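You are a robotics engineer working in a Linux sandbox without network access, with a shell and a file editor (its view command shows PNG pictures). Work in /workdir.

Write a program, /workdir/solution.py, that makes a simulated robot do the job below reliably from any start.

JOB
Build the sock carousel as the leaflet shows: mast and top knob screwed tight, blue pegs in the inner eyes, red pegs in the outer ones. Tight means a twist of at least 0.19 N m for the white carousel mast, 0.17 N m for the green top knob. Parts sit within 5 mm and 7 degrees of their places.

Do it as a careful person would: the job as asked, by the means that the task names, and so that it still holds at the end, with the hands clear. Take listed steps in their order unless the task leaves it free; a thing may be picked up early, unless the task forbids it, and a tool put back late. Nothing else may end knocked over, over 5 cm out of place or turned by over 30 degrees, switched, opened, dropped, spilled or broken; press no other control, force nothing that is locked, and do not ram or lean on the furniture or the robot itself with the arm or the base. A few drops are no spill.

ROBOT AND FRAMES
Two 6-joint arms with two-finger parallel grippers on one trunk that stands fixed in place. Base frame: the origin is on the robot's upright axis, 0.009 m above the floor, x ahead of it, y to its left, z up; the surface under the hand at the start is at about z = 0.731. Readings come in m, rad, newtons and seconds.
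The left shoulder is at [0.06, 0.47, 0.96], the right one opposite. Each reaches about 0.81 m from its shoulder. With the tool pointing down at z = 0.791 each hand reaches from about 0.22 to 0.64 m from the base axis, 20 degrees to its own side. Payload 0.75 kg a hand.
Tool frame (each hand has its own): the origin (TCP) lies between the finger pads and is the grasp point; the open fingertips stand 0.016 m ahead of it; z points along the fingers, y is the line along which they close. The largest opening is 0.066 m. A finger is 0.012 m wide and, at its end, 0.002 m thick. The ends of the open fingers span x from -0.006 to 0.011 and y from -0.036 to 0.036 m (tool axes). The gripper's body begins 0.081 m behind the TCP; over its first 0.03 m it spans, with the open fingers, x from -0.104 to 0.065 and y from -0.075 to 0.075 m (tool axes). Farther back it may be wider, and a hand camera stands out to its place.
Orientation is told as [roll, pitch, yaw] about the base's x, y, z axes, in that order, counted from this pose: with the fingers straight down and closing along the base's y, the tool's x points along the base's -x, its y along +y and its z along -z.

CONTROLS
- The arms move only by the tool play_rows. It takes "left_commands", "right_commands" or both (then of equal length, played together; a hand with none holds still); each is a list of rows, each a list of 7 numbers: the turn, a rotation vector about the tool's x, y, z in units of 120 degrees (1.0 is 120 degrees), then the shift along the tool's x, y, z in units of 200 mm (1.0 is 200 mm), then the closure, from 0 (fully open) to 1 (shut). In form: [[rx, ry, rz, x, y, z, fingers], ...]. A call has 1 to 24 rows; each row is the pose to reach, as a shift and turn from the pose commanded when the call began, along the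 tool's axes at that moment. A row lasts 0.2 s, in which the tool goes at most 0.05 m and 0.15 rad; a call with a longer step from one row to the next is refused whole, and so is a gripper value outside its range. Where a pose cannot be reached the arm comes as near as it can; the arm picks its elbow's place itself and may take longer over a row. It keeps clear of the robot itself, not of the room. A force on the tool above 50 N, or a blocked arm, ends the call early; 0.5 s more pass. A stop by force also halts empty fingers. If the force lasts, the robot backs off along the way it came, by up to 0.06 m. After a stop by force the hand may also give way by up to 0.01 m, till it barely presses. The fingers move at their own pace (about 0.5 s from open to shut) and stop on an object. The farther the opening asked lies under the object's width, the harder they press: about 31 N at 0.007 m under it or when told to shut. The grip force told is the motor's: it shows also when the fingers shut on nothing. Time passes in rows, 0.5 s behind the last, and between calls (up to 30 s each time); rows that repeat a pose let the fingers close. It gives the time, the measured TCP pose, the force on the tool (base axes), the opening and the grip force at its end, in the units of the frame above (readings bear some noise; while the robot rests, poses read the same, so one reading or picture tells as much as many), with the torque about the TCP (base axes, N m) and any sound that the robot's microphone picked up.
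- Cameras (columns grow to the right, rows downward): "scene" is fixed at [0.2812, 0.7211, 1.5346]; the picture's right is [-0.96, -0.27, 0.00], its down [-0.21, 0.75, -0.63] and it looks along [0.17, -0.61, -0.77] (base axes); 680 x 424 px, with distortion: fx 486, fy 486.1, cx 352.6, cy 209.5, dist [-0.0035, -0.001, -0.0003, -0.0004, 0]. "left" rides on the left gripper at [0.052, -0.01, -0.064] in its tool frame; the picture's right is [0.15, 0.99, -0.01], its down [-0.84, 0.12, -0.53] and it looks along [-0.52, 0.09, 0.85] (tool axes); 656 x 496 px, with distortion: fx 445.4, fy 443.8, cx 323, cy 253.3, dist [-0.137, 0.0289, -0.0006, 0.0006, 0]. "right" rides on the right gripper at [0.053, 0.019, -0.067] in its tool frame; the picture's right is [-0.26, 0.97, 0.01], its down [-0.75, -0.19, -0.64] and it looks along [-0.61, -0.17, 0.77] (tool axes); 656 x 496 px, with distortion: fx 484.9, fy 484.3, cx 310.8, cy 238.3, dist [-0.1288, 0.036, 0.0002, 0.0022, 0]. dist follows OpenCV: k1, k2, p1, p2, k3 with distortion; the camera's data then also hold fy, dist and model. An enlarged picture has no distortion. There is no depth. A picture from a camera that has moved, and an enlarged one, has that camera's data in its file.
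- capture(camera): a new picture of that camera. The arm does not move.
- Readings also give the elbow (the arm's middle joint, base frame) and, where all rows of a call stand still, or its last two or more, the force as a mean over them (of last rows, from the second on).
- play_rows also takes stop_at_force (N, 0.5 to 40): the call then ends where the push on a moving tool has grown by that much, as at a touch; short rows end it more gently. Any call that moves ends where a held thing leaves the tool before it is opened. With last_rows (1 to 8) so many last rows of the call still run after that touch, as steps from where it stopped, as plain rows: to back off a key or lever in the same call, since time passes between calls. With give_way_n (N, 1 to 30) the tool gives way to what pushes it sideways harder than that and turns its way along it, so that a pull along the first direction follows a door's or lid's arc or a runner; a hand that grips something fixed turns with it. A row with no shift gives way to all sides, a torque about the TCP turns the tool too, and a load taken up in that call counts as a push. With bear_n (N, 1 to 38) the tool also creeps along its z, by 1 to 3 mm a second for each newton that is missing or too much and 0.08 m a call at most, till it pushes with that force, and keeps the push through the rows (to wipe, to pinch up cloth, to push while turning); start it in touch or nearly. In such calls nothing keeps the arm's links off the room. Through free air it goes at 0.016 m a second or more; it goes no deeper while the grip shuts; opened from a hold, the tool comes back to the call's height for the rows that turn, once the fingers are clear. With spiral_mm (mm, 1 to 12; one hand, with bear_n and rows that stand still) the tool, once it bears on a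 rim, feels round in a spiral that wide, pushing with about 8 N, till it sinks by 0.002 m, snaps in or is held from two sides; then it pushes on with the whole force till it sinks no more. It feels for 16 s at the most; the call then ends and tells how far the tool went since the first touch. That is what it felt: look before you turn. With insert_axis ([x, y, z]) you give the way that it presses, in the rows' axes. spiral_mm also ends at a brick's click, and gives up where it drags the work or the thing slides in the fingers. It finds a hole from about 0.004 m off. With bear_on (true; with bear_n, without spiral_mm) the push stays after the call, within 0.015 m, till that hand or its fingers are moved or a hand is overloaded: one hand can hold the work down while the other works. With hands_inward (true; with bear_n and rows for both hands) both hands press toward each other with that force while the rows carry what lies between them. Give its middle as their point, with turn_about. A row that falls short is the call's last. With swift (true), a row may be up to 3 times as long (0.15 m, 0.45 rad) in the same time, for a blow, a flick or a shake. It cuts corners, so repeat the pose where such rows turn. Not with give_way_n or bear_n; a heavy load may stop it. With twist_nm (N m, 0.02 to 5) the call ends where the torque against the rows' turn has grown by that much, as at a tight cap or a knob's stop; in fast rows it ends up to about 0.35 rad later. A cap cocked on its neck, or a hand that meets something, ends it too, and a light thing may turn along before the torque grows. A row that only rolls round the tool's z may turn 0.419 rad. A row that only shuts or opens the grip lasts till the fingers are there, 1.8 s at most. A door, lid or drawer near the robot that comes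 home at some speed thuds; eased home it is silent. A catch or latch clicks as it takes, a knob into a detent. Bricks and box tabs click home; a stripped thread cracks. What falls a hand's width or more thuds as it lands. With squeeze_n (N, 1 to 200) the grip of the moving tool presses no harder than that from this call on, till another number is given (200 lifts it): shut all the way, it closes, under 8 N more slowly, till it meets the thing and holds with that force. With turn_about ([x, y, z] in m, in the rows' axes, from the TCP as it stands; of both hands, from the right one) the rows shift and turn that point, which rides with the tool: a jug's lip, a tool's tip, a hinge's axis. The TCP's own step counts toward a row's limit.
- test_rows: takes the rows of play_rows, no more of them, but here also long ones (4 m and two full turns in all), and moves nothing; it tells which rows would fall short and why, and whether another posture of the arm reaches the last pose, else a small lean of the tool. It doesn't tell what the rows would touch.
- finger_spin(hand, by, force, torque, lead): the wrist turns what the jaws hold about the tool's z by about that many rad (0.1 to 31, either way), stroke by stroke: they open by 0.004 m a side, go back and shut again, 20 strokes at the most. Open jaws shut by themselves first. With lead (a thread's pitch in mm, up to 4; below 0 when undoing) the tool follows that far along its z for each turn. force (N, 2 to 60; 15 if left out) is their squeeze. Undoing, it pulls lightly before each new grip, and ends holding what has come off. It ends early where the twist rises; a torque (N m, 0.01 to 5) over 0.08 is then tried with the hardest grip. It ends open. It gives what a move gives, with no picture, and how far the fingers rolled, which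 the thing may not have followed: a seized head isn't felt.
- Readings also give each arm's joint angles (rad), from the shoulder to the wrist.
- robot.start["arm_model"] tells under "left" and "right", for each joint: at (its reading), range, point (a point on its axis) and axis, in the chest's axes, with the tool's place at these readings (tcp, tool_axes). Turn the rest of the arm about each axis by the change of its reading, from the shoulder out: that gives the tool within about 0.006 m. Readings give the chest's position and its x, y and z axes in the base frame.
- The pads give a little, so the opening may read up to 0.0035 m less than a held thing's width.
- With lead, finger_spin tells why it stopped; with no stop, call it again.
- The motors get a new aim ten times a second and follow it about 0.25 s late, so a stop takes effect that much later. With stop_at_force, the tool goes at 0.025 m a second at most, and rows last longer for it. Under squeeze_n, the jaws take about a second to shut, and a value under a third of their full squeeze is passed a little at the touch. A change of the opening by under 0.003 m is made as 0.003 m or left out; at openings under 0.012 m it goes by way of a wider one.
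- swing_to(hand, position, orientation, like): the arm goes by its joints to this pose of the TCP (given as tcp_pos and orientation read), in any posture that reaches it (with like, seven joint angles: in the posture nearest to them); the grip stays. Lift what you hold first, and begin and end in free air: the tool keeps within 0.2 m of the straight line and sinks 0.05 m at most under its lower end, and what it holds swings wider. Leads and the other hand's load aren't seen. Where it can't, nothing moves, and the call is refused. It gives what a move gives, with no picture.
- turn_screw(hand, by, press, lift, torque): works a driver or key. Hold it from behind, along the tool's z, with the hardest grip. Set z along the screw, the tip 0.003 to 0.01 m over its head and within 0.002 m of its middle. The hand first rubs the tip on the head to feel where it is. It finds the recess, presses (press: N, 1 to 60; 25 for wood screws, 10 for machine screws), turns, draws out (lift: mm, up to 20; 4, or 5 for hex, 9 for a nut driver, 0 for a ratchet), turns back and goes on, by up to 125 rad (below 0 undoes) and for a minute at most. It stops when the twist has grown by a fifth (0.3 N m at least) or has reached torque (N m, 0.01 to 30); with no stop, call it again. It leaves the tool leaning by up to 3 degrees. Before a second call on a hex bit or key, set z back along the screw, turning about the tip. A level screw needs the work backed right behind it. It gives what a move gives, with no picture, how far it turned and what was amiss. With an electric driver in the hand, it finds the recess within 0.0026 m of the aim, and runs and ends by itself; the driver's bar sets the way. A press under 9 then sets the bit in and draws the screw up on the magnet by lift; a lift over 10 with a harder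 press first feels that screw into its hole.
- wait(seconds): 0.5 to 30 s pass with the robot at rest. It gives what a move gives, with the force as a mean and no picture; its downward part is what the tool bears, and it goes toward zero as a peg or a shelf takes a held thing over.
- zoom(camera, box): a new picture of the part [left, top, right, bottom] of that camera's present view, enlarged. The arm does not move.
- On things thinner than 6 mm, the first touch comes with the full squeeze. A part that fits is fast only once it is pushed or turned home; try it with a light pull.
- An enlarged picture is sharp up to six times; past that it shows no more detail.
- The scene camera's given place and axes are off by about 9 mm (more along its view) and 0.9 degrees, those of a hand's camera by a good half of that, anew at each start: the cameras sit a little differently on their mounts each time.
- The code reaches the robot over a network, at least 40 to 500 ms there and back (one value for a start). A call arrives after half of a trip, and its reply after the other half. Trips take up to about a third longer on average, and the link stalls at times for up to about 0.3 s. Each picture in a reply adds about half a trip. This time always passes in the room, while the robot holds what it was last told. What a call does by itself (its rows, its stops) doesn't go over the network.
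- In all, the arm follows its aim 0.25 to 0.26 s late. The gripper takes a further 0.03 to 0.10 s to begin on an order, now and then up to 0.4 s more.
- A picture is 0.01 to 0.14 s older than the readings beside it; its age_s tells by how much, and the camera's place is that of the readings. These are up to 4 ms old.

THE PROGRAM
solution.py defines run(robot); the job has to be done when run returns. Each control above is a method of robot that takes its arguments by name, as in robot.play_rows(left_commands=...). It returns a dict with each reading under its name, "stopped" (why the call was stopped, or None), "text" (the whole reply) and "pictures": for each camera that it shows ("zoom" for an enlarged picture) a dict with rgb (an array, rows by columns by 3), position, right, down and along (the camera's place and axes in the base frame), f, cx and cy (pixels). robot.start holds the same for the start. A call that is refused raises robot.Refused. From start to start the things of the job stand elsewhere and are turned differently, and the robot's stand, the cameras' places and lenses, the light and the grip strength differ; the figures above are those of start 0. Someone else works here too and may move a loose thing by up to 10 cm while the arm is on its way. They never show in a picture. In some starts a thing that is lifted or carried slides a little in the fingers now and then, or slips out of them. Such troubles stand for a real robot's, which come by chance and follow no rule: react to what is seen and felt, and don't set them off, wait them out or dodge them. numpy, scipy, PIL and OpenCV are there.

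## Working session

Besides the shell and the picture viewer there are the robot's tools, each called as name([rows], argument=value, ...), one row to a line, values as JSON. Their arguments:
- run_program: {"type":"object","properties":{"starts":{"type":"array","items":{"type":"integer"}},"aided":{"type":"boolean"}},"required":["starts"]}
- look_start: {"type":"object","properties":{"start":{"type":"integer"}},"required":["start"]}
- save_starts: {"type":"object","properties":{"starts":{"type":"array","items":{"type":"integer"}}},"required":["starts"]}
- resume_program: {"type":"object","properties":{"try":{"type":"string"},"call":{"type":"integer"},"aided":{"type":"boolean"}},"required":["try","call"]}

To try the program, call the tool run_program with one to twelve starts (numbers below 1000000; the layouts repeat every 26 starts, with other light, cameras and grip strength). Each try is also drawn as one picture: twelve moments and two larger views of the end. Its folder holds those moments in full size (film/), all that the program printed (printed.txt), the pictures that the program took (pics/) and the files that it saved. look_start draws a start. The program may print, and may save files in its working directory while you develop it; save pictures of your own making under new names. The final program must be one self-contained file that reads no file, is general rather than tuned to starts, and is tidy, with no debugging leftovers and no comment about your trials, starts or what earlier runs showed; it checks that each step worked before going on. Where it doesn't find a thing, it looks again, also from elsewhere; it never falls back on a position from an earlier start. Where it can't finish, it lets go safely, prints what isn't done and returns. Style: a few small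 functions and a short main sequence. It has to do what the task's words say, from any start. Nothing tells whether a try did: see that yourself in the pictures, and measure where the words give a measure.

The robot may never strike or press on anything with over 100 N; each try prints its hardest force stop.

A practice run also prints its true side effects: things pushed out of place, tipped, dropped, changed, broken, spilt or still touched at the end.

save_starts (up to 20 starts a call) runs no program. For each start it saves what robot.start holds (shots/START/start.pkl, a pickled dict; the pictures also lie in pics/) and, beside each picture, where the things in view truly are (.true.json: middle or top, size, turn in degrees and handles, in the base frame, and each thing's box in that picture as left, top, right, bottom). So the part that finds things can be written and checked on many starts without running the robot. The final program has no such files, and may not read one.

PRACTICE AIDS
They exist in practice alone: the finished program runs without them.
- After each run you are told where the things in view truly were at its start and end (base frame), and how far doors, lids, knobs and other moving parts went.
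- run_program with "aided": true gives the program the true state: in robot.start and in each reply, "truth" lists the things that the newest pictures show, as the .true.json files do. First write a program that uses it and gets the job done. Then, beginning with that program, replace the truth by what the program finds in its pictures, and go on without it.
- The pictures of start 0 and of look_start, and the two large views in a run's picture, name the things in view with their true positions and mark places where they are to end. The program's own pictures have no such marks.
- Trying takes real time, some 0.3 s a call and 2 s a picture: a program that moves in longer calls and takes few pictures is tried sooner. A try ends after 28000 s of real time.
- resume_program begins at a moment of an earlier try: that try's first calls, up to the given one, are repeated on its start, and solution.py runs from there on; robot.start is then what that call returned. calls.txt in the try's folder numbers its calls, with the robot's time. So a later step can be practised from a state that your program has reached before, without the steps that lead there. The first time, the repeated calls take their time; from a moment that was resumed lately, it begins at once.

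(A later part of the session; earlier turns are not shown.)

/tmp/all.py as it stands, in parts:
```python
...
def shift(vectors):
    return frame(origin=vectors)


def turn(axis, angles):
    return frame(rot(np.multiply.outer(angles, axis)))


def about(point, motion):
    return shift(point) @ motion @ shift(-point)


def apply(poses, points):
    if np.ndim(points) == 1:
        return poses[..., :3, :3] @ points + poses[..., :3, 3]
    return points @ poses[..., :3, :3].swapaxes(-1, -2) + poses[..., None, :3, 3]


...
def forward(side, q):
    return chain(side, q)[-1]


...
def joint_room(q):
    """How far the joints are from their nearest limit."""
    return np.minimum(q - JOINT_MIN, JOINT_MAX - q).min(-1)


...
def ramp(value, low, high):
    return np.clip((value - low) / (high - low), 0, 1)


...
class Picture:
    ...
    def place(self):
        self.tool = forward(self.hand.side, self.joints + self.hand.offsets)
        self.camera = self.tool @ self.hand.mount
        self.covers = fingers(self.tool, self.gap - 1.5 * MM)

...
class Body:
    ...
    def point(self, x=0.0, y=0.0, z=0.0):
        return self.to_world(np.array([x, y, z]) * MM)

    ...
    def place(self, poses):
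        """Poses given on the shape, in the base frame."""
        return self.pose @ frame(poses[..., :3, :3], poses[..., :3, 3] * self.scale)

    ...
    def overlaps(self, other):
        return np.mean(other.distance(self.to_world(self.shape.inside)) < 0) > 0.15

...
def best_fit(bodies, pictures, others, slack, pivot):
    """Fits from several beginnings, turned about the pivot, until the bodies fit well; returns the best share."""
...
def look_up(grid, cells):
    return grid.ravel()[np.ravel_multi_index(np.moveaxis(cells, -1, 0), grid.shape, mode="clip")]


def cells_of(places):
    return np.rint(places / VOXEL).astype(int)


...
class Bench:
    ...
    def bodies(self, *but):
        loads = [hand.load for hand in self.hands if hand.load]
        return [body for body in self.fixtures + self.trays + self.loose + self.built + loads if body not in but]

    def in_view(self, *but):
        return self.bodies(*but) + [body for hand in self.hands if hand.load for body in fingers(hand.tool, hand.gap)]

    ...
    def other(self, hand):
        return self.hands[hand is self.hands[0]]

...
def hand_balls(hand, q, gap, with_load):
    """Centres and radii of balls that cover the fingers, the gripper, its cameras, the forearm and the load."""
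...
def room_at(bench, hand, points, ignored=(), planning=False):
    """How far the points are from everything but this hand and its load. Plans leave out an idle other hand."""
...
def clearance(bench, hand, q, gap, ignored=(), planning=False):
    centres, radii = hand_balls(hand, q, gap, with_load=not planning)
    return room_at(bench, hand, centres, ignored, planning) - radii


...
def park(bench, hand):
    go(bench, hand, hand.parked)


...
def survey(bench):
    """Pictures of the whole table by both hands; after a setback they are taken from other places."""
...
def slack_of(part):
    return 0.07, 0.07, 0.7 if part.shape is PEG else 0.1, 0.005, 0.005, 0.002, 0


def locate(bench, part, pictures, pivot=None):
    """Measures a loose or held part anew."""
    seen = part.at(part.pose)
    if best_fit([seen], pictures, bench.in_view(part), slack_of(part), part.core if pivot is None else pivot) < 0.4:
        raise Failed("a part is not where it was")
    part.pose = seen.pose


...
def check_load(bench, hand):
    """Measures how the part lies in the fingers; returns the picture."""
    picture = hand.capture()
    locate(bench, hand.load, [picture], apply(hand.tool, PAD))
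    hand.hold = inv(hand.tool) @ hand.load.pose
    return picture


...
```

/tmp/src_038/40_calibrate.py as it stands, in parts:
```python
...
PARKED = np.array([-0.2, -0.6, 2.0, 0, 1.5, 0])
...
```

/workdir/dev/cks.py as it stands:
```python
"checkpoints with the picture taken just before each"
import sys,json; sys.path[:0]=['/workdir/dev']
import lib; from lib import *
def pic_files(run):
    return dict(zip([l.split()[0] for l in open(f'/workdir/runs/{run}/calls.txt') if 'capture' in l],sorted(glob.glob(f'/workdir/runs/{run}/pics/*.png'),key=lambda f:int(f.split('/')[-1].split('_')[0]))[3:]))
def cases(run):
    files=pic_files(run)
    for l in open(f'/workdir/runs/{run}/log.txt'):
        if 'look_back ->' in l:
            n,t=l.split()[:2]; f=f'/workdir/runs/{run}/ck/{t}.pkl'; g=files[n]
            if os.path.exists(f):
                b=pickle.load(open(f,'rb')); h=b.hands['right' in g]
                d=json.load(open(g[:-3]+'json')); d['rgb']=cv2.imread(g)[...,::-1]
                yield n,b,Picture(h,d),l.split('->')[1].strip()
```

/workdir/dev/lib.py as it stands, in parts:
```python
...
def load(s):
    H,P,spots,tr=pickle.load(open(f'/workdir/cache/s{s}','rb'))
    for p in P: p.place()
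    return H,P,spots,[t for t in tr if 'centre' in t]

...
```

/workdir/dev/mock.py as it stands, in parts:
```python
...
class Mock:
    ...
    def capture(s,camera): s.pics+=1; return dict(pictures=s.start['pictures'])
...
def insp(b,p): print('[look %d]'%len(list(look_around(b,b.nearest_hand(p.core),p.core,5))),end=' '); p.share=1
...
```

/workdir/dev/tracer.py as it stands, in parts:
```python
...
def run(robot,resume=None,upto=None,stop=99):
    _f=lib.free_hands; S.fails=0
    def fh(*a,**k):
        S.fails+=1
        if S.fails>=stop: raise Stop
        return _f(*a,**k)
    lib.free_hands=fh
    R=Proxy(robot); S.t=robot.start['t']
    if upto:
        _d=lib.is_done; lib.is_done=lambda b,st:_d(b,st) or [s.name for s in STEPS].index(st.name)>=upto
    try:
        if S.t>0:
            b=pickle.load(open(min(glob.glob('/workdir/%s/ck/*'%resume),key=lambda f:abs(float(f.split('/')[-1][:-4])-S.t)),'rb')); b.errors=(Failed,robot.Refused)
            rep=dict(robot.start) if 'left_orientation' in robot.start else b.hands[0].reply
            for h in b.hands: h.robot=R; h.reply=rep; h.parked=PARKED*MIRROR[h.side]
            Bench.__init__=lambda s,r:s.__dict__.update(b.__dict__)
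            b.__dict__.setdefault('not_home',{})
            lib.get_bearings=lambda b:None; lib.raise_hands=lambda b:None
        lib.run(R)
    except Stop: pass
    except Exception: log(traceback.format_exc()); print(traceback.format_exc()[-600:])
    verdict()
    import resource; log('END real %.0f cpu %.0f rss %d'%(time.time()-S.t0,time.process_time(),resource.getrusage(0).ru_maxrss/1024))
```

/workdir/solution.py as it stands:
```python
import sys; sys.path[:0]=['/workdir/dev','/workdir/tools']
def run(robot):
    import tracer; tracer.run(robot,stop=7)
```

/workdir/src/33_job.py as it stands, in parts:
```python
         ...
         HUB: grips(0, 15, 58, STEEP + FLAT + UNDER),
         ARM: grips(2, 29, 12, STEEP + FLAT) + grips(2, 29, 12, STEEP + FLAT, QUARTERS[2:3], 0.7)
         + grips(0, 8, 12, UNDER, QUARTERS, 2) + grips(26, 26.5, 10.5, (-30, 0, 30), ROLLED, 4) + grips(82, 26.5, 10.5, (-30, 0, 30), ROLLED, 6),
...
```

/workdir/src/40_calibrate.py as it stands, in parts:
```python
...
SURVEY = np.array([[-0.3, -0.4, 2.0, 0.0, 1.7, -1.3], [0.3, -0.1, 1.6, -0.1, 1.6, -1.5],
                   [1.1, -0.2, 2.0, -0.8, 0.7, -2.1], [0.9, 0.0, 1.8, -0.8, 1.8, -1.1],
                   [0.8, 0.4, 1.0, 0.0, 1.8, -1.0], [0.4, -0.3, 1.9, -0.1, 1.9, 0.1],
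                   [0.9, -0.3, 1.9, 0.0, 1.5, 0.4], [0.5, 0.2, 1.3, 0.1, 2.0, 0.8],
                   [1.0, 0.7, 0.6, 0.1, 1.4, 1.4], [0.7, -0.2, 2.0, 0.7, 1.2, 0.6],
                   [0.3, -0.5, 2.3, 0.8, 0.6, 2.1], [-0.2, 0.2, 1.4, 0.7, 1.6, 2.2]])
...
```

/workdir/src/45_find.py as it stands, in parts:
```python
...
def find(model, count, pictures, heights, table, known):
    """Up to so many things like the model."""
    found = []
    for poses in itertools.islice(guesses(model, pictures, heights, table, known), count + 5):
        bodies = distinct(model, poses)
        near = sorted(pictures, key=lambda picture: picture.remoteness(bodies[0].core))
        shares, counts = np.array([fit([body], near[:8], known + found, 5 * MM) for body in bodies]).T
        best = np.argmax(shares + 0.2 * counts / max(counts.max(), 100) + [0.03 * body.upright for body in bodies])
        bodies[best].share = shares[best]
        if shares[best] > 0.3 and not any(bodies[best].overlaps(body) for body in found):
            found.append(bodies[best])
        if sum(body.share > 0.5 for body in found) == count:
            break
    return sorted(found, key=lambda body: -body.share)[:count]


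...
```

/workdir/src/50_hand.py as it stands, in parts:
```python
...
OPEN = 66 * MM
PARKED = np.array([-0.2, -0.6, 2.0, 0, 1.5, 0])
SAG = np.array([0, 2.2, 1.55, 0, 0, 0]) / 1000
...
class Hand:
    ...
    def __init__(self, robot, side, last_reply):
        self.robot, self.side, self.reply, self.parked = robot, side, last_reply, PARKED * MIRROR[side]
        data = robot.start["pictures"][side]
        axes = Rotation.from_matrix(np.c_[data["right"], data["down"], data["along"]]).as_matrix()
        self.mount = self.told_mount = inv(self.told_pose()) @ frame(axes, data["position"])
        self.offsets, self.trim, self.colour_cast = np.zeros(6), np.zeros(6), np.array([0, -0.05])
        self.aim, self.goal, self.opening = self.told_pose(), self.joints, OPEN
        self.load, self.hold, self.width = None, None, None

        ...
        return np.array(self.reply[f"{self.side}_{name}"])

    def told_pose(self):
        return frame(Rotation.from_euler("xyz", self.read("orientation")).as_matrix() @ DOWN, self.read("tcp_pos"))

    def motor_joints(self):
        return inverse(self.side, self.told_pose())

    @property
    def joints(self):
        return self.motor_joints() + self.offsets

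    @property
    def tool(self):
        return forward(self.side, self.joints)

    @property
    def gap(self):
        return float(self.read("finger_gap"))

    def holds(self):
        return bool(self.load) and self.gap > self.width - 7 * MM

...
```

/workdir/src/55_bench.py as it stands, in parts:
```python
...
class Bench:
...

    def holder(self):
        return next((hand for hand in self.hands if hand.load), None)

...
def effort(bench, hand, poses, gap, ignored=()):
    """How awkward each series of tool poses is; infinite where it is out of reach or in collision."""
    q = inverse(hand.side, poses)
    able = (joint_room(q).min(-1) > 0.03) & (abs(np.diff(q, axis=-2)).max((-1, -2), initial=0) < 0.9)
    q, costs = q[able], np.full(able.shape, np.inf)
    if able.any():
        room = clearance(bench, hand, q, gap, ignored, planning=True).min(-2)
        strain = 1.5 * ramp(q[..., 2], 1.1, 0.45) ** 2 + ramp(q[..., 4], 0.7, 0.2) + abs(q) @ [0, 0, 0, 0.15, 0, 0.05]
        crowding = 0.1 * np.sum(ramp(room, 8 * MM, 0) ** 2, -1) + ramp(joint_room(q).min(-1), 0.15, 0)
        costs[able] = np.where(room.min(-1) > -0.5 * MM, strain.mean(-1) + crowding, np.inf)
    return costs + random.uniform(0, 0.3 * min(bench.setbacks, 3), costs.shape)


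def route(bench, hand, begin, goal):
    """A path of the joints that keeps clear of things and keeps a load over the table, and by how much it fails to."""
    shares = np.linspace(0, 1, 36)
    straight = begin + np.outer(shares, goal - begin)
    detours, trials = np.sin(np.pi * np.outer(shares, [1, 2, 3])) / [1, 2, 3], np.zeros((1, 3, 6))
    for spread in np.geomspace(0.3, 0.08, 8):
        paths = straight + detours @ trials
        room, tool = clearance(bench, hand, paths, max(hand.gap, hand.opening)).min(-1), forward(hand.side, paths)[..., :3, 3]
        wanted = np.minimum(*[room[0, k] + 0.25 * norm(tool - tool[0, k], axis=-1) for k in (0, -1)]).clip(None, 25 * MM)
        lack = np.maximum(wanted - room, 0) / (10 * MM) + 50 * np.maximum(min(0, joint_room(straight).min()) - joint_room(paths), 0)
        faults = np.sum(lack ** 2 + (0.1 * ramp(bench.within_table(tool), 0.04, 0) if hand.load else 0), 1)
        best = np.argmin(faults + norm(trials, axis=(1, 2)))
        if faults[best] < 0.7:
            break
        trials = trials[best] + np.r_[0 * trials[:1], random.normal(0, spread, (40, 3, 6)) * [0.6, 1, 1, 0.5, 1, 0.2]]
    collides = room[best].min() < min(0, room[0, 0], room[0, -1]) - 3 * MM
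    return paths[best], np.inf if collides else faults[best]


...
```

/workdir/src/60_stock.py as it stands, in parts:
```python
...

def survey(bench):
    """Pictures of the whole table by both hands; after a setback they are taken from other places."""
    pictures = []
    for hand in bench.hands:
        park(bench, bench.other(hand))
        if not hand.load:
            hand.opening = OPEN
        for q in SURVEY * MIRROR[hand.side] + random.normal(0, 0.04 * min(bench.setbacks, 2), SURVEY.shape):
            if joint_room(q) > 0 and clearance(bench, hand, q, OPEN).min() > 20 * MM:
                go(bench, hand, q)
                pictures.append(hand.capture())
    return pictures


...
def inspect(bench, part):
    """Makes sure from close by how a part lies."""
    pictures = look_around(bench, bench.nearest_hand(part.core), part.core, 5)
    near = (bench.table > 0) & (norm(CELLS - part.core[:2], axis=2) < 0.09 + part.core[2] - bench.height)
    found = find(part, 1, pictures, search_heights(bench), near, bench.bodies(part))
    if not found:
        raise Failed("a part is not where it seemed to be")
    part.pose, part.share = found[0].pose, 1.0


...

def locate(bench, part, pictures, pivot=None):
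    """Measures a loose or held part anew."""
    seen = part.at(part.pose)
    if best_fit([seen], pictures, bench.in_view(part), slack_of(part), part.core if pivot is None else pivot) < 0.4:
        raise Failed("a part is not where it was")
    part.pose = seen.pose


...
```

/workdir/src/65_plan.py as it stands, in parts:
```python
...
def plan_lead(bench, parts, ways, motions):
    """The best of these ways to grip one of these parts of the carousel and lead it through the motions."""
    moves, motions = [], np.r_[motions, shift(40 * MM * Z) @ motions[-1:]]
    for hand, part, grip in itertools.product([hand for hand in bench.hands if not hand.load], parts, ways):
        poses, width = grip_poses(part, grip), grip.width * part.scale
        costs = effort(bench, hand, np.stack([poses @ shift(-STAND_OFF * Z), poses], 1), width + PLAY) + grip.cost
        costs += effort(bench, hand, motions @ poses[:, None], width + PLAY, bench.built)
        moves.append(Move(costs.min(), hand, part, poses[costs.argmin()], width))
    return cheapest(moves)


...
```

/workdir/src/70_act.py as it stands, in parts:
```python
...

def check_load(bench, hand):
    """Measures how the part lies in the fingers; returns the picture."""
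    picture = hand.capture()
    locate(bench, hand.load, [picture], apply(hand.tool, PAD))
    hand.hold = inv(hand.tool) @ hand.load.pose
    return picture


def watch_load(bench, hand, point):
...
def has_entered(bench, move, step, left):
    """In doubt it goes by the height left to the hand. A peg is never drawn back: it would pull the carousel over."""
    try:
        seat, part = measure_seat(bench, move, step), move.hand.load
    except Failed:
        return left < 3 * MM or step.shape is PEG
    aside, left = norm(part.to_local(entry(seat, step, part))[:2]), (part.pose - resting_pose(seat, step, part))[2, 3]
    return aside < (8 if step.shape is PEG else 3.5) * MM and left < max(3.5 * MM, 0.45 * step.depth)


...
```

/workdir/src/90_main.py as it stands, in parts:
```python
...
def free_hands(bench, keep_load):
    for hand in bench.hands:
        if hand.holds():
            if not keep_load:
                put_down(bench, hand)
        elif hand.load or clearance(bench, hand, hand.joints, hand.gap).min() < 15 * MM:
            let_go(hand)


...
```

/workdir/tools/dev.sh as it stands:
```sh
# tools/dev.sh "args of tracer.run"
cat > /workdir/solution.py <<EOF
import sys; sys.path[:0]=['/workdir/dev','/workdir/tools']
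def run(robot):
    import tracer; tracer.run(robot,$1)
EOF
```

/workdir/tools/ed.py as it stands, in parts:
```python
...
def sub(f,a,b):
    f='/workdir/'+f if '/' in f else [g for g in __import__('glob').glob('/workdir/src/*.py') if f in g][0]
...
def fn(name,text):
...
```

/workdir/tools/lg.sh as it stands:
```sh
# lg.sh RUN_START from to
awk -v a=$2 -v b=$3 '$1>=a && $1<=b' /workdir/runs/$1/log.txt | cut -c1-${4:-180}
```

```bash
cd /workdir; sh tools/lg.sh 041_start34 690 830 170 | grep -v "fit\|seat\|settle\|push"; python - <<'EOF'
import pickle,numpy as np
TR=pickle.load(open(f'/workdir/runs/041_start34/truths.pkl','rb'))
for n,T in TR.items():
    for t in T:
        if 'red' in t['name'] and 'peg' in t['name'] and t['centre'][2]<.83 and t['centre'][0]<.4 and 600<n<1000: print(n,t['centre'],t['tilt'])
EOF
```

```text
 707 1399.1 advance CKPT blue pegs real 1902
 707 1399.1  approach PEG right cost 0.8 at (398.5 -287.1 823.8) tilt 37 q[ 0.73  0.61  1.65 -0.48  1.37  2.52]
 717 1420.4  approach -> F[ 9.1  9.  -6. ] T[-0.18  0.   -0.02] gap 32.3
 718 1421.7  shut_on -> w 21.8 F[7.2 6.7 0. ] T[ 0.09 -0.02  0.02] gap 20.4
 720 1424.4  put_on 
 723 1436.4   line_up right cost 0.1 at (306.8 122.4 972.7) tilt 37 q[ 1.18  0.63  1.06 -0.    0.82 -0.04] nudge(0.0 0.0 0.0)
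 724 1436.4    watch_load 
 732 1454.5    watch_load 
 742 1473.2   line_up -> off(-0.9 0.2 47.5)
 747 1480.8   lower -> left -0.5 off(-0.8 -0.4 -0.6) <-0.1 0.0 0.0> F[1.7 2.4 5.6] T[-0.31  0.21  0.01] gap 20.4
 748 1480.8   has_entered -> True
 752 1486.6 advance CKPT blue pegs real 2013
 752 1486.6  press_home 
 752 1486.6   approach PEG left cost 0.0 at (307.9 127.7 973.8) tilt 13 q[-0.95  0.11  1.75  0.01  1.07 -0.04]
 763 1511.6   approach -> F[ 2.3 -2.3 -5. ] T[-0.24 -0.26 -0.04] gap 33.5
 764 1512.9   shut_on -> w 21.8 F[ 6.8 -9.1 -0.1] T[ 0.39  0.14 -0.03] gap 20.4
 783 1538.2   approach PEG left cost 0.1 at (311.7 123.8 967.4) tilt 7 q[-0.94  0.19  1.65  0.01  1.19 -0.13]
 789 1550.0   approach -> F[ 0.1 -0.5  4.3] T[0.26 0.18 0.03] gap 32.9
 790 1551.4   shut_on -> w 21.8 F[ 0.7 -0.4  5.4] T[ 0.35  0.1  -0.02] gap 20.4
 809 1577.2 advance CKPT blue pegs real 2163
 809 1577.2  approach PEG right cost 1.1 at (402.9 -329.8 823.0) tilt 45 q[ 0.69  0.62  1.7  -0.59  1.41  2.55]
 818 1597.1  approach -> F[1.5 2.1 3.1] T[ 0.    0.08 -0.1 ] gap 32.3
 819 1598.4  shut_on -> w 21.8 F[4.4 4.5 4.9] T[ 0.04  0.09 -0.18] gap 20.5
 821 1601.1  put_on 
 824 1612.2   line_up right cost 0.2 at (404.5 98.6 972.5) tilt 44 q[ 0.99  0.66  1.06  0.19  0.67 -0.26] nudge(0.0 0.0 0.0)
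 825 1612.2    watch_load 
602 [0.362, -0.215, 0.78] 0
625 [0.362, -0.215, 0.78] 0
630 [0.362, -0.215, 0.78] 0
632 [0.362, -0.215, 0.78] 0
638 [0.361, -0.216, 0.78] 0
641 [0.361, -0.216, 0.78] 0
643 [0.361, -0.216, 0.78] 0
646 [0.361, -0.216, 0.78] 0
647 [0.361, -0.216, 0.78] 0
652 [0.361, -0.216, 0.78] 0
654 [0.361, -0.216, 0.78] 0
657 [0.361, -0.216, 0.78] 0
658 [0.361, -0.216, 0.78] 0
669 [0.361, -0.216, 0.78] 0
673 [0.361, -0.216, 0.78] 0
678 [0.361, -0.216, 0.78] 0
680 [0.361, -0.216, 0.78] 0
707 [0.361, -0.216, 0.78] 0
712 [0.361, -0.216, 0.78] 0
714 [0.361, -0.216, 0.78] 0
720 [0.362, -0.216, 0.78] 0
724 [0.362, -0.216, 0.78] 0
726 [0.362, -0.216, 0.78] 0
729 [0.362, -0.216, 0.78] 0
730 [0.362, -0.216, 0.78] 0
732 [0.362, -0.216, 0.78] 0
734 [0.362, -0.216, 0.78] 0
737 [0.362, -0.216, 0.78] 0
738 [0.362, -0.216, 0.78] 0
748 [0.362, -0.216, 0.78] 0
752 [0.362, -0.216, 0.78] 0
758 [0.362, -0.216, 0.78] 0
760 [0.362, -0.216, 0.78] 0
783 [0.362, -0.216, 0.78] 0
786 [0.362, -0.216, 0.78] 0
788 [0.362, -0.216, 0.78] 0
809 [0.362, -0.216, 0.78] 0
814 [0.362, -0.216, 0.78] 0
816 [0.362, -0.216, 0.78] 0
821 [0.355, -0.184, 0.76] 100
825 [0.355, -0.184, 0.76] 100
828 [0.355, -0.184, 0.76] 100
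831 [0.355, -0.184, 0.76] 100
832 [0.355, -0.184, 0.76] 100
834 [0.355, -0.184, 0.76] 100
836 [0.355, -0.184, 0.76] 100
839 [0.355, -0.184, 0.76] 100
840 [0.355, -0.184, 0.76] 100
849 [0.355, -0.184, 0.76] 100
853 [0.355, -0.184, 0.76] 100
859 [0.355, -0.184, 0.76] 100
861 [0.355, -0.184, 0.76] 100
883 [0.355, -0.184, 0.76] 100
888 [0.355, -0.184, 0.76] 100
890 [0.355, -0.184, 0.76] 100
896 [0.355, -0.184, 0.76] 100
899 [0.355, -0.184, 0.76] 100
901 [0.355, -0.184, 0.76] 100
904 [0.355, -0.184, 0.76] 100
905 [0.355, -0.184, 0.76] 100
907 [0.355, -0.184, 0.76] 100
914 [0.355, -0.184, 0.76] 100
918 [0.355, -0.184, 0.76] 100
923 [0.355, -0.184, 0.76] 100
925 [0.355, -0.184, 0.76] 100
952 [0.355, -0.184, 0.76] 100
956 [0.355, -0.184, 0.76] 100
962 [0.355, -0.184, 0.76] 100
965 [0.355, -0.184, 0.76] 100
968 [0.355, -0.184, 0.76] 100
971 [0.355, -0.184, 0.76] 100
974 [0.355, -0.184, 0.76] 100
977 [0.355, -0.184, 0.76] 100
980 [0.355, -0.184, 0.76] 100
983 [0.355, -0.184, 0.76] 100
986 [0.355, -0.184, 0.76] 100
989 [0.355, -0.184, 0.76] 100
992 [0.355, -0.184, 0.76] 100
995 [0.355, -0.184, 0.76] 100
```

```bash
cd /workdir; cat > /tmp/a.py <<'EOF'
import sys; sys.path[:0]=['/workdir/dev','/workdir/tools']
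import lib; from lib import *
print(forward('right',PARKED*MIRROR['right'])[:3,3]); print(np.c_[SURVEY*MIRROR['right'],forward('right',SURVEY*MIRROR['right'])[:,:3,3]])
for s in range(13):
    known,trays,T=pickle.load(open(f'cache/k{s}','rb')); c=CELLS[T>0]
    print(s,c.min(0),c.max(0),[round(float(look_up(T,cells_of(forward(sd,PARKED*MIRROR[sd])[:2,3]-CORNER))),3) for sd in SHOULDER],[t.point()[:2] for t in trays])
EOF
OMP_NUM_THREADS=1 python /tmp/a.py; cat src/40_calibrate.py | head -30
```

```text
[ 0.28 -0.51  1.1 ]
[[-0.3  -0.4   2.    0.    1.7  -1.3   0.26 -0.53  1.05]
 [ 0.3  -0.1   1.6  -0.1   1.6  -1.5   0.39 -0.39  1.09]
 [ 1.1  -0.2   2.   -0.8   0.7  -2.1   0.33 -0.14  1.08]
 [ 0.9   0.    1.8  -0.8   1.8  -1.1   0.34 -0.34  1.07]
 [ 0.8   0.4   1.    0.    1.8  -1.    0.38 -0.14  1.06]
 [ 0.4  -0.3   1.9  -0.1   1.9   0.1   0.25 -0.41  1.07]
 [ 0.9  -0.3   1.9   0.    1.5   0.4   0.23 -0.25  1.06]
 [ 0.5   0.2   1.3   0.1   2.    0.8   0.36 -0.29  1.08]
 [ 1.    0.7   0.6   0.1   1.4   1.4   0.37  0.06  1.05]
 [ 0.7  -0.2   2.    0.7   1.2   0.6   0.23 -0.17  1.04]
 [ 0.3  -0.5   2.3   0.8   0.6   2.1   0.36 -0.29  1.07]
 [-0.2   0.2   1.4   0.7   1.6   2.2   0.48 -0.42  1.08]]
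0 [ 0.2  -0.55] [0.75 0.72] [0.047, 0.018] [array([0.42, 0.38]), array([ 0.42, -0.16])]
1 [ 0.12 -0.72] [0.75 0.72] [-0.048, 0.125] [array([0.47, 0.15]), array([ 0.38, -0.37])]
2 [ 0.29 -0.57] [0.75 0.72] [-0.012, -0.033] [array([0.49, 0.38]), array([ 0.5 , -0.19])]
3 [ 0.18 -0.64] [0.75 0.72] [0.084, -0.081] [array([0.42, 0.31]), array([ 0.53, -0.24])]
4 [ 0.17 -0.6 ] [0.75 0.72] [-0.009, 0.028] [array([0.46, 0.35]), array([ 0.41, -0.18])]
5 [ 0.12 -0.72] [0.75 0.72] [-0.033, 0.097] [array([0.48, 0.28]), array([ 0.37, -0.25])]
6 [ 0.12 -0.72] [0.75 0.72] [-0.099, 0.046] [array([0.52, 0.31]), array([ 0.42, -0.2 ])]
7 [ 0.16 -0.72] [0.75 0.72] [0.027, 0.102] [array([0.43, 0.17]), array([ 0.39, -0.33])]
8 [ 0.21 -0.64] [0.75 0.72] [0.06, -0.042] [array([0.43, 0.26]), array([ 0.49, -0.26])]
9 [ 0.2  -0.67] [0.75 0.72] [0.081, 0.066] [array([0.4 , 0.21]), array([ 0.42, -0.28])]
10 [ 0.18 -0.57] [0.75 0.72] [0.093, 0.057] [array([0.39, 0.34]), array([ 0.41, -0.19])]
11 [ 0.19 -0.58] [0.75 0.72] [0.087, 0.027] [array([0.41, 0.33]), array([ 0.43, -0.2 ])]
12 [ 0.2  -0.72] [0.75 0.72] [-0.034, 0.072] [array([0.47, 0.22]), array([ 0.43, -0.31])]
# ---------------------------------------------------------------- self-calibration

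SURVEY = np.array([[-0.3, -0.4, 2.0, 0.0, 1.7, -1.3], [0.3, -0.1, 1.6, -0.1, 1.6, -1.5],
                   [1.1, -0.2, 2.0, -0.8, 0.7, -2.1], [0.9, 0.0, 1.8, -0.8, 1.8, -1.1],
                   [0.8, 0.4, 1.0, 0.0, 1.8, -1.0], [0.4, -0.3, 1.9, -0.1, 1.9, 0.1],
                   [0.9, -0.3, 1.9, 0.0, 1.5, 0.4], [0.5, 0.2, 1.3, 0.1, 2.0, 0.8],
                   [1.0, 0.7, 0.6, 0.1, 1.4, 1.4], [0.7, -0.2, 2.0, 0.7, 1.2, 0.6],
                   [0.3, -0.5, 2.3, 0.8, 0.6, 2.1], [-0.2, 0.2, 1.4, 0.7, 1.6, 2.2]])


def fingertips_in_camera(pictures):
    """Where one hand's open fingers end, from the mean of its pictures, in which only they are sharp."""
    mean = copy.copy(pictures[0])
    mean.rgb, mean.covers = np.mean([picture.rgb for picture in pictures], 0).astype(np.uint8), []
    jaws = Body(Shape(finger(1, mean.gap / MM), finger(-1, mean.gap / MM)), "black", mean.tool)
    fit([jaws], [mean], reach=8 * MM, slack=(0, 0, 0, 0.01, 0.01, 0.01, 0))
    found = fit([jaws], [mean], slack=(0.005, 0.005, 0.005, 0.01, 0.01, 0.01, 0)).share
    return apply(inv(mean.camera), jaws.to_world(FINGERTIPS)), 0.4 * MM if found > 0.75 else 1.0


def features(picture):
    hsv = cv2.cvtColor(cv2.GaussianBlur(picture.rgb, (0, 0), 2), cv2.COLOR_RGB2HSV)
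    dark = ((hsv[..., 2] < 110) & (hsv[..., 1] < 70) | (hsv[..., 2] < 40)).astype(np.uint8)
    dark = cv2.dilate(cv2.morphologyEx(dark, cv2.MORPH_OPEN, np.ones((15, 15))), np.ones((21, 21)))
    sift = cv2.SIFT_create(1500, contrastThreshold=0.015, enable_precise_upscale=True)
    keys, words = sift.detectAndCompute(cv2.cvtColor(picture.rgb, cv2.COLOR_RGB2GRAY), 1 - dark)
    return np.array([key.pt for key in keys]), np.sqrt(words / words.sum(1, keepdims=True))


def feature_tracks(pictures):
```

```bash
cd /workdir; cp -r src /tmp/src_041; cat tools/ed.py; grep -n "clearance(\|\.parked\|slack_of" -r src dev/*.py | grep -v "^src/55" ; python - <<'EOF'
import sys; sys.path.insert(0,'/workdir/tools'); from ed import *
sub('50_','PARKED = np.array([-0.2, -0.6, 2.0, 0, 1.5, 0])','PARKED, OVER_TRAY = np.array([[-0.2, -0.6, 2.0, 0, 1.5, 0], [0.45, 0.1, 1.2, 0, 1.7, 0]])')
sub('50_','self.robot, self.side, self.reply, self.parked = robot, side, last_reply, PARKED * MIRROR[side]','self.robot, self.side, self.reply = robot, side, last_reply')
sub('50_','''    def holds(self):''','''    @property
    def parked(self):
        return (OVER_TRAY if self.load else PARKED) * MIRROR[self.side]

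    def holds(self):''')
fn('clearance','''def clearance(bench, hand, q, gap):
    centres, radii = hand_balls(hand, q, gap, with_load=True)
    return np.min(room_at(bench, hand, centres) - radii, -1)
''')
sub('55_','''        room = clearance(bench, hand, q, gap, ignored, planning=True).min(-2)
''','''        centres, radii = hand_balls(hand, q, gap, with_load=False)
        room, wanted = room_at(bench, hand, centres, ignored, planning=True).min(-2) - radii, 7 * MM + radii / 2
''')
sub('55_','0.1 * np.sum(ramp(room, 8 * MM, 0) ** 2, -1) +','np.sum((np.maximum(wanted - room, 0) / (22 * MM)) ** 2, -1) +')
sub('55_','max(hand.gap, hand.opening)).min(-1),','max(hand.gap, hand.opening)),')
sub('70_','clearance(bench, hand, hand.joints, hand.gap).min() <','clearance(bench, hand, hand.joints, hand.gap) <')
fn('survey','''def survey(bench):
    """Pictures of the table by the empty hands; after a setback they are taken from other places."""
    pictures = []
    for hand in bench.empty_hands():
        park(bench, bench.other(hand))
        hand.opening = OPEN
        for q in SURVEY * MIRROR[hand.side] + random.normal(0, 0.04 * min(bench.setbacks, 2), SURVEY.shape):
            if joint_room(q) > 0 and clearance(bench, hand, q, OPEN) > 20 * MM:
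                go(bench, hand, q)
                pictures.append(hand.capture())
    return pictures
''')
sub('55_','''    def holder(self):''','''    def empty_hands(self):
        return [hand for hand in self.hands if not hand.load]

    def holder(self):''')
sub('65_','[hand for hand in bench.hands if not hand.load], parts','bench.empty_hands(), parts')
sub('60_','''    part.pose, part.share = found[0].pose, 1.0
''','''    slid_or_reversed = about(part.shape.core, turn(X, np.array([[0], [np.pi]]))) @ shift(np.outer(range(-16, 17, 8), MM * Z))
    trials = map(part.at, found[0].place(np.vstack(slid_or_reversed)))
    part.pose = max(trials, key=lambda trial: fit([trial], pictures, bench.bodies(part), 5 * MM).count).pose
    part.share = 1.0
''')
sub('45_','''        shares, counts = np.array([fit([body], near[:8], known + found, 5 * MM) for body in bodies]).T
        best = np.argmax(shares + 0.2 * counts / max(counts.max(), 100) + [0.03 * body.upright for body in bodies])
        bodies[best].share = shares[best]
        if shares[best] > 0.3 and not any(bodies[best].overlaps(body) for body in found):
            found.append(bodies[best])
''','''        shares, counts = np.array([fit([body], near[:8], known + found, 5 * MM) for body in bodies]).T
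        best = np.argmax(shares + 0.2 * counts / max(counts.max(), 100) + [0.03 * body.upright for body in bodies])
        bodies[best].share, rivals = shares[best], list(filter(bodies[best].overlaps, found))
        if shares[best] > max([0.3] + [body.share + 0.1 for body in rivals]):
            found = [body for body in found if body not in rivals] + [bodies[best]]
''')
sub('60_','''def locate(bench, part, pictures, pivot=None):
    """Measures a loose or held part anew."""
    seen = part.at(part.pose)
    if best_fit([seen], pictures, bench.in_view(part), slack_of(part), part.core if pivot is None else pivot) < 0.4:''','''def locate(bench, part, pictures, pivot=None, slack=None):
    """Measures a loose or held part anew."""
    seen, pivot = part.at(part.pose), part.core if pivot is None else pivot
    if best_fit([seen], pictures, bench.in_view(part), slack or slack_of(part), pivot) < 0.4:''')
fn('check_load','''def check_load(bench, hand):
    """Measures how the part lies in the fingers, where it mostly swings about their line; returns the picture."""
    picture, part = hand.capture(), hand.load
    swing = 0.025 + 0.05 * abs(hand.hold[1, :3]) + 0.5 * Z * (part.shape is PEG)
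    locate(bench, part, [picture], apply(hand.tool, PAD), (*swing, 1.5 * MM, 1.5 * MM, 1.5 * MM, 0))
    hand.hold = inv(hand.tool) @ part.pose
    return picture
''')
sub('70_','aside < (8 if step.shape is PEG else 3.5) * MM and','aside < np.clip(0.3 * step.depth, 3.5 * MM, 8 * MM) and')
sub('33_','QUARTERS[2:3], 0.7)','QUARTERS[2:3], 2.5)')
EOF
sed -i 's/; h.parked=PARKED\*MIRROR\[h.side\]//' dev/tracer.py; grep -n "parked\|clearance" dev/*.py; cat dev/mock.py
```

```text
import re
def sub(f,a,b):
    f='/workdir/'+f if '/' in f else [g for g in __import__('glob').glob('/workdir/src/*.py') if f in g][0]
    s=open(f).read(); assert s.count(a)==1,(f,a,s.count(a)); open(f,'w').write(s.replace(a,b))
def fn(name,text):
    "replace the top-level def of that name in src"
    for f in sorted(__import__('glob').glob('/workdir/src/*.py')):
        s=open(f).read(); m=re.search(r'^def %s\(.*?(?=^\S|\Z)'%name,s,re.S|re.M)
        if m:
            open(f,'w').write(s[:m.start()]+(text.strip('\n')+'\n\n\n' if text.strip() else '')+s[m.end():]); return
    raise KeyError(name)
src/50_hand.py:18:        self.robot, self.side, self.reply, self.parked = robot, side, last_reply, PARKED * MIRROR[side]
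src/60_stock.py:11:            if joint_room(q) > 0 and clearance(bench, hand, q, OPEN).min() > 20 * MM:
src/60_stock.py:126:def slack_of(part):
src/60_stock.py:133:    if best_fit([seen], pictures, bench.in_view(part), slack_of(part), part.core if pivot is None else pivot) < 0.4:
src/60_stock.py:152:    guided = *slack_of(part)[:3], 0.3 * MM, 0.3 * MM, 4 * MM, 0
src/90_main.py:36:        elif hand.load or clearance(bench, hand, hand.joints, hand.gap).min() < 15 * MM:
dev/tracer.py:138:            for h in b.hands: h.robot=R; h.reply=rep; h.parked=PARKED*MIRROR[h.side]
dev/lib.py:13:    "calibrated, parked hands + truth list (cached per start)"
"kinematic mock: python dev/mock.py STARTS"
import sys; sys.path[:0]=['/workdir/dev']
import warnings; warnings.simplefilter("ignore")
import lib; from lib import *
class Mock:
    class Refused(Exception): pass
    def __init__(s,n):
        s.start=pickle.load(open(f'/workdir/shots/{n}/start.pkl','rb')); s.r={k:v for k,v in s.start.items() if k!='pictures'}; s.r['stopped']=None; s.t=0; s.calls=0; s.pics=0
    def play_rows(s,**k):
        side='left' if 'left_commands' in k else 'right'; rows=k[side+'_commands']; row=np.array(rows[-1]); s.r=dict(s.r)
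        T=frame(Rotation.from_euler('xyz',s.r[side+'_orientation']).as_matrix()@DOWN,s.r[side+'_tcp_pos'])@frame(rot(row[:3]*120*DEG),row[3:6]*.2)
        s.r[side+'_tcp_pos']=T[:3,3]; s.r[side+'_orientation']=Rotation.from_matrix(T[:3,:3]@DOWN).as_euler('xyz')
        if row[6]<1: s.r[side+'_finger_gap']=OPEN*(1-row[6])
        s.t+=.2*len(rows)+.8; s.calls+=1; return s.r
    def swing_to(s,**k): s.t+=1; s.calls+=1; return s.r
    def capture(s,camera): s.pics+=1; return dict(pictures=s.start['pictures'])
Hand.command=lambda s,q,step:forward(s.side,q-s.offsets)
def shut(h,w,squeeze=0): h.grip(0); h.robot.r[h.side+'_finger_gap']=w
lib.shut_on=shut; lib.locate=lambda *a:None; lib.locate_carousel=lambda b,p,pic:p.at(p.pose); lib.look_back=lambda *a:None; lib.pull_tight=lambda h:True; lib.push_along=lambda h,p,w,m:h.slide(p); lib.take_stock=lambda *a:None
_rd=lib.run_down
def rd(h):
    _rd(h); rd.n+=1; return rd.n%7!=0
rd.n=0; lib.run_down=rd
def insp(b,p): print('[look %d]'%len(list(look_around(b,b.nearest_hand(p.core),p.core,5))),end=' '); p.share=1
lib.inspect=insp
def radii(b): return '(%.0f %.0f)'%tuple(1000*norm((b.foot.point()-SHOULDER[s])[:2]) for s in SHOULDER)
def bearings(b):
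    known,trays,T=pickle.load(open(f'/workdir/cache/k{N}','rb')); survey(b); b.fixtures+=known[:3]; b.built=[known[3]]; b.loose=known[4:]; b.table=T; b.height=known[3].point()[2]; print(N,radii(b),end=' '); MESS(b)
def MESS(b): pass
lib.get_bearings=bearings
_tk,_sp=lib.take,lib.spin_carousel
def tk(b,m):
    if m.body and m.body.shape is MAST: print(radii(b),end=' ')
    if m.cost<np.inf: g=inv(m.pose)@m.body.pose; print('%s:%s%.0f/%.1f'%(sname(m.body)[0].lower() if m.body.shape is not PEG else m.body.colour[0],m.hand.side[0].upper(),np.arctan2(-g[0,2],-g[2,2])/DEG,m.cost),end=' ',flush=True)
    _tk(b,m)
def sp(b,a): print('SPIN%.0f'%(a/DEG),end=' '); _sp(b,a)
lib.take,lib.spin_carousel=tk,sp
def main(n):
    global N; N=n
    R=Mock(N); t0=time.time(); run(R); print('| sim %.0f calls %d pics %d cpu %.0f'%(R.t,R.calls,R.pics,time.time()-t0))
if __name__=='__main__':
    for n in sys.argv[1:]: main(n)Traceback (most recent call last):
  File "<stdin>", line 19, in <module>
  File "/workdir/tools/ed.py", line 4, in sub
    s=open(f).read(); assert s.count(a)==1,(f,a,s.count(a)); open(f,'w').write(s.replace(a,b))
                             ^^^^^^^^^^^^^
AssertionError: ('/workdir/src/70_act.py', 'clearance(bench, hand, hand.joints, hand.gap).min() <', 0)
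```

```bash
cd /workdir; python - <<'EOF'
import sys; sys.path.insert(0,'/workdir/tools'); from ed import *
sub('90_','clearance(bench, hand, hand.joints, hand.gap).min() <','clearance(bench, hand, hand.joints, hand.gap) <')
fn('survey','''def survey(bench):
    """Pictures of the table by the empty hands; after a setback they are taken from other places."""
    pictures = []
    for hand in bench.empty_hands():
        park(bench, bench.other(hand))
        hand.opening = OPEN
        for q in SURVEY * MIRROR[hand.side] + random.normal(0, 0.04 * min(bench.setbacks, 2), SURVEY.shape):
            if joint_room(q) > 0 and clearance(bench, hand, q, OPEN) > 20 * MM:
                go(bench, hand, q)
                pictures.append(hand.capture())
    return pictures
''')
sub('55_','''    def holder(self):''','''    def empty_hands(self):
        return [hand for hand in self.hands if not hand.load]

    def holder(self):''')
sub('65_','[hand for hand in bench.hands if not hand.load], parts','bench.empty_hands(), parts')
sub('60_','''    part.pose, part.share = found[0].pose, 1.0
''','''    slid_or_reversed = about(part.shape.core, turn(X, np.array([[0], [np.pi]]))) @ shift(np.outer(range(-16, 17, 8), MM * Z))
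    trials = map(part.at, found[0].place(np.vstack(slid_or_reversed)))
    part.pose = max(trials, key=lambda trial: fit([trial], pictures, bench.bodies(part), 5 * MM).count).pose
    part.share = 1.0
''')
sub('45_','''        bodies[best].share = shares[best]
        if shares[best] > 0.3 and not any(bodies[best].overlaps(body) for body in found):
            found.append(bodies[best])
''','''        bodies[best].share, rivals = shares[best], list(filter(bodies[best].overlaps, found))
        if shares[best] > max([0.3] + [body.share + 0.1 for body in rivals]):
            found = [body for body in found if body not in rivals] + [bodies[best]]
''')
sub('60_','''def locate(bench, part, pictures, pivot=None):
    """Measures a loose or held part anew."""
    seen = part.at(part.pose)
    if best_fit([seen], pictures, bench.in_view(part), slack_of(part), part.core if pivot is None else pivot) < 0.4:''','''def locate(bench, part, pictures, pivot=None, slack=None):
    """Measures a loose or held part anew."""
    seen, pivot = part.at(part.pose), part.core if pivot is None else pivot
    if best_fit([seen], pictures, bench.in_view(part), slack or slack_of(part), pivot) < 0.4:''')
fn('check_load','''def check_load(bench, hand):
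    """Measures how the part lies in the fingers, where it mostly swings about their line; returns the picture."""
    picture, part = hand.capture(), hand.load
    swing = 0.025 + 0.05 * abs(hand.hold[1, :3]) + 0.5 * Z * (part.shape is PEG)
    locate(bench, part, [picture], apply(hand.tool, PAD), (*swing, 1.5 * MM, 1.5 * MM, 1.5 * MM, 0))
    hand.hold = inv(hand.tool) @ part.pose
    return picture
''')
sub('70_','aside < (8 if step.shape is PEG else 3.5) * MM and','aside < np.clip(0.3 * step.depth, 3.5 * MM, 8 * MM) and')
sub('33_','QUARTERS[2:3], 0.7)','QUARTERS[2:3], 2.5)')
EOF
export OMP_NUM_THREADS=1; (python dev/mock.py 12 0 1 2 3 4 5 > /tmp/m1.txt 2>&1 &  python dev/mock.py 6 7 8 9 10 11 > /tmp/m2.txt 2>&1; wait); cat /tmp/m1.txt /tmp/m2.txt
```

```text
12 (727 605) [look 5] (607 500) m:R90/1.8 c:L25/1.4 h:R10/0.6 a:L37/1.2 a:L-25/2.1 SPIN45 a:L31/1.4 a:L-25/2.2 k:L25/0.7 b:R10/0.1 b:R18/0.4 b:R10/0.5 b:R25/0.5 r:R10/0.1 r:R31/0.7 r:R37/0.7 SPIN135 r:R10/0.3 | sim 1727 calls 767 pics 250 cpu 41
0 (559 693) (490 580) m:R10/0.5 c:L10/0.6 h:L10/0.4 a:L10/0.5 a:L10/0.7 a:L10/0.7 SPIN-45 a:L10/0.7 k:R18/0.5 b:R10/0.1 b:R18/0.6 b:R31/0.7 b:R45/1.5 r:R10/0.1 r:R31/0.7 SPIN90 r:R10/0.1 SPIN135 r:R10/0.2 | sim 1594 calls 738 pics 230 cpu 38
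1 (668 466) (594 495) m:R31/0.7 c:L31/1.5 h:L25/1.9 a:L31/1.0 SPIN-90 a:L31/1.0 SPIN-90 a:L25/1.3 SPIN45 a:L-25/2.2 k:R10/0.2 b:R10/0.1 b:R10/0.3 b:R10/0.3 b:R31/0.6 r:R10/0.2 r:R18/0.5 r:R37/0.9 SPIN90 r:R10/0.2 | sim 1543 calls 730 pics 227 cpu 36
2 (673 757) (517 639) m:R31/0.5 c:L10/0.3 h:L10/0.5 a:L10/0.6 a:L10/0.8 a:L10/0.9 SPIN-45 a:L-0/0.8 k:R37/1.3 b:R25/0.5 b:R31/1.1 b:R45/1.3 SPIN135 b:R18/0.4 r:R31/0.7 SPIN45 r:R10/0.2 SPIN90 r:R10/0.2 SPIN90 r:R10/0.2 | sim 1664 calls 765 pics 230 cpu 43
3 (633 607) [look 5] (504 620) m:R75/2.6 c:L10/0.3 h:L10/0.8 a:L10/0.5 a:L10/0.6 a:L10/0.6 SPIN-45 a:L0/0.8 k:R25/1.5 b:R18/0.3 b:R25/0.8 b:R37/1.0 SPIN135 b:R10/0.3 r:R25/0.6 r:R45/1.2 SPIN45 r:R10/0.1 SPIN180 r:R10/0.1 | sim 1705 calls 769 pics 241 cpu 44
4 (545 679) [look 5] (495 584) m:R75/1.6 c:L10/0.6 h:L10/0.2 a:L10/0.5 a:L10/0.7 a:L10/0.7 SPIN-45 a:L10/0.8 k:R18/0.5 b:R10/0.1 b:R18/0.6 b:R31/0.7 b:R45/1.4 r:R10/0.1 r:R37/0.8 SPIN90 r:R10/0.1 SPIN90 r:R10/0.2 | sim 1485 calls 710 pics 199 cpu 32
5 (614 587) (498 581) m:R31/0.6 c:L10/0.5 h:L10/1.1 a:L10/0.5 a:L10/0.6 a:L10/0.6 SPIN-45 a:L10/0.7 k:R25/0.5 b:R10/0.1 b:R31/0.7 b:R25/0.8 b:R45/1.4 r:R10/0.1 r:R37/0.8 SPIN90 r:R10/0.2 SPIN90 r:R10/0.2 | sim 1442 calls 694 pics 203 cpu 31
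6 (602 648) [look 5] (515 615) m:R90/2.1 c:L18/0.5 h:L10/0.2 a:L10/0.6 a:L10/0.7 a:L10/0.8 SPIN-45 a:L0/0.8 k:R25/0.7 b:R18/0.4 b:R25/0.9 b:R37/1.0 SPIN135 b:R10/0.4 r:R25/0.6 r:R10/0.7 SPIN-135 r:R10/0.2 r:R45/1.2 | sim 1622 calls 744 pics 226 cpu 39
7 (639 560) [look 5] (577 493) m:R75/2.7 c:L18/0.8 h:L18/1.9 a:L25/0.9 SPIN-90 a:L25/1.0 SPIN-90 a:L25/1.1 SPIN45 a:L-12/1.8 k:R10/0.2 b:R10/0.1 b:R10/0.3 b:R10/0.3 b:R37/0.8 r:R10/0.1 r:R18/0.4 r:R37/0.9 SPIN90 r:R10/0.2 | sim 1467 calls 708 pics 202 cpu 33
8 (662 679) (512 598) m:R18/0.5 c:L10/0.5 h:L10/0.2 a:L10/0.6 a:L10/0.8 a:L10/0.8 SPIN-45 a:L0/0.8 k:R18/0.9 b:R10/0.1 b:R18/0.8 b:R37/0.8 b:R45/1.1 r:R10/0.1 r:R37/0.9 SPIN90 r:R10/0.1 SPIN90 r:R10/0.2 | sim 1489 calls 709 pics 203 cpu 34
9 (635 509) [look 5] (575 490) m:R75/2.7 c:L18/0.9 h:L18/0.5 a:L25/0.9 a:R25/1.5 SPIN90 a:L25/1.2 SPIN-45 a:L-12/1.6 k:R10/0.1 b:R10/0.2 b:R10/0.2 b:R10/0.2 b:R18/0.4 r:R10/0.2 r:R10/0.2 r:R31/0.7 SPIN90 r:R10/0.2 | sim 1562 calls 726 pics 217 cpu 34
10 (522 648) (490 575) m:R31/0.6 c:L10/0.6 h:R25/1.6 a:L10/0.5 a:L10/0.6 a:L10/0.7 a:L-0/1.0 k:L10/0.2 b:R10/0.1 b:R18/0.5 b:R31/0.7 b:R45/1.5 [look 5] r:R10/0.2 r:R18/0.5 r:R37/1.4 r:R60/1.8 | sim 1510 calls 699 pics 217 cpu 31
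11 (599 645) (497 585) m:R31/0.5 c:L10/0.3 h:L10/1.5 a:L10/0.5 a:L10/0.7 a:L10/0.7 SPIN-45 a:L-0/0.7 k:R25/0.6 b:R10/0.1 b:R25/0.5 b:R37/0.8 SPIN135 b:R10/0.3 r:R18/0.3 r:R45/1.1 SPIN45 r:R10/0.1 SPIN180 r:R10/0.2 | sim 1729 calls 775 pics 248 cpu 43
```

```bash
cd /workdir; export OMP_NUM_THREADS=1; (python dev/insp.py runs/041_start{29,33,34,36,38,9} 2>&1 | grep -v "^     " > /tmp/m1.txt &  python dev/findtest.py 3 4 6 7 10 12 > /tmp/m2.txt 2>&1; wait); cat /tmp/m1.txt /tmp/m2.txt
sh tools/dev.sh ""
```

```text
runs/041_start29 107 (517.4 -386.7 745.8)[ 0.94  0.33 -0.04]err(51.9 17.4 -4.0)
  => [ 523.4 -385.3  744.9] [-0.95 -0.32  0.04]
runs/041_start29 323 (648.2 91.0 748.6)[-0.15 -0.99  0.05]err(-5.2 -15.6 1.8)
  => [651.  106.1 746.7] [-0.15 -0.99  0.04]
runs/041_start33 131 (505.0 -461.6 754.2)[-1.    0.01  0.03]err(-2.5 -0.0 3.8)
  => [ 505.2 -461.8  753.2] [-1.    0.    0.03]
runs/041_start34 1073 (360.2 -162.9 756.8)[ 0.16  0.97 -0.18]err(2.6 4.7 -0.3)
  => [ 360.  -162.6  756.1] [ 0.16  0.97 -0.17]
runs/041_start36 910 (404.8 -320.6 749.7)[ 0.45 -0.88 -0.15]err(0.1 -2.9 -2.5)
  => [ 404.7 -320.3  749.9] [ 0.46 -0.88 -0.15]
runs/041_start38 108 (487.0 -491.5 764.3)[-0.95  0.3   0.03]err(-16.6 4.0 1.8)
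  => [ 498.7 -494.7  763.6] [-0.95  0.29  0.04]
runs/041_start38 728 (532.8 -87.5 759.2)[-0.79  0.59  0.17]err(-3.8 -0.3 -0.9)
  => [533.8 -87.6 758.6] [-0.81  0.59  0.03]
runs/041_start9 199 (485.4 -435.6 752.0)[-0.99  0.12  0.03]err(1.8 4.1 0.5)
  => [ 485.3 -435.5  752.6] [-0.99  0.12  0.03]
3 foot 0.84 scale 0.996 5s | hub 78/2/0 7s |knob 97/3/2 5s |llar 90/1/2 4s |mast 88/4/88 6s | arm 92/2/1 90/1/0 89/2/5 88/1/11 14s | peg 88/2/0 74/3/0 79/2/0 75/3/1 7s | peg 83/3/0 82/4/0 80/3/0 77/2/1 7s
4 foot 0.85 scale 1.002 4s | hub 80/2/0 6s |knob 98/-1/1 4s |llar 81/3/1 2s |mast 78/4/87 4s | arm 94/3/0 94/3/5 92/3/0 93/3/5 10s | peg 80/3/0 75/3/0 82/3/0 74/3/0 6s | peg 78/3/0 79/4/1 77/4/0 71/3/1 6s
6 foot 0.72 scale 0.999 4s | hub 78/1/0 6s |knob 82/-1/0 4s |llar 90/1/2 3s |mast 95/4/88 4s | arm 87/1/1 86/2/6 87/3/0 86/2/5 11s | peg 77/5/0 81/4/3 65/3/1 67/3/1 5s | peg 59/4/1 54/2/1 56/4/1 53/3/1 6s
7 foot 0.84 scale 1.000 4s | hub 74/3/0 5s |knob 96/1/1 4s |llar 82/4/0 3s |mast 86/3/88 4s | arm 86/2/1 85/2/2 79/3/5 72/1/1 12s | peg 83/3/1 78/3/0 74/4/0 66/4/0 6s | peg 79/4/0 70/5/0 65/4/0 69/2/0 6s
10 foot 0.88 scale 0.997 4s | hub 82/3/0 7s |knob 91/-1/0 4s |llar 86/4/0 3s |mast 89/1/0 4s | arm 88/2/3 88/2/5 89/2/1 82/3/0 12s | peg 89/2/0 90/2/0 85/2/0 81/1/0 6s | peg 96/2/97 82/1/1 76/2/1 73/2/1 6s
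12 foot 0.88 scale 0.999 4s | hub 81/1/1 6s |knob 94/-1/2 4s |llar 84/3/1 3s |mast 91/1/87 4s | arm 92/4/0 93/2/5 93/2/1 93/2/1 13s | peg 86/2/0 84/3/0 78/1/1 72/2/0 6s | peg 81/2/0 80/1/0 79/2/1 79/1/0 7s
```

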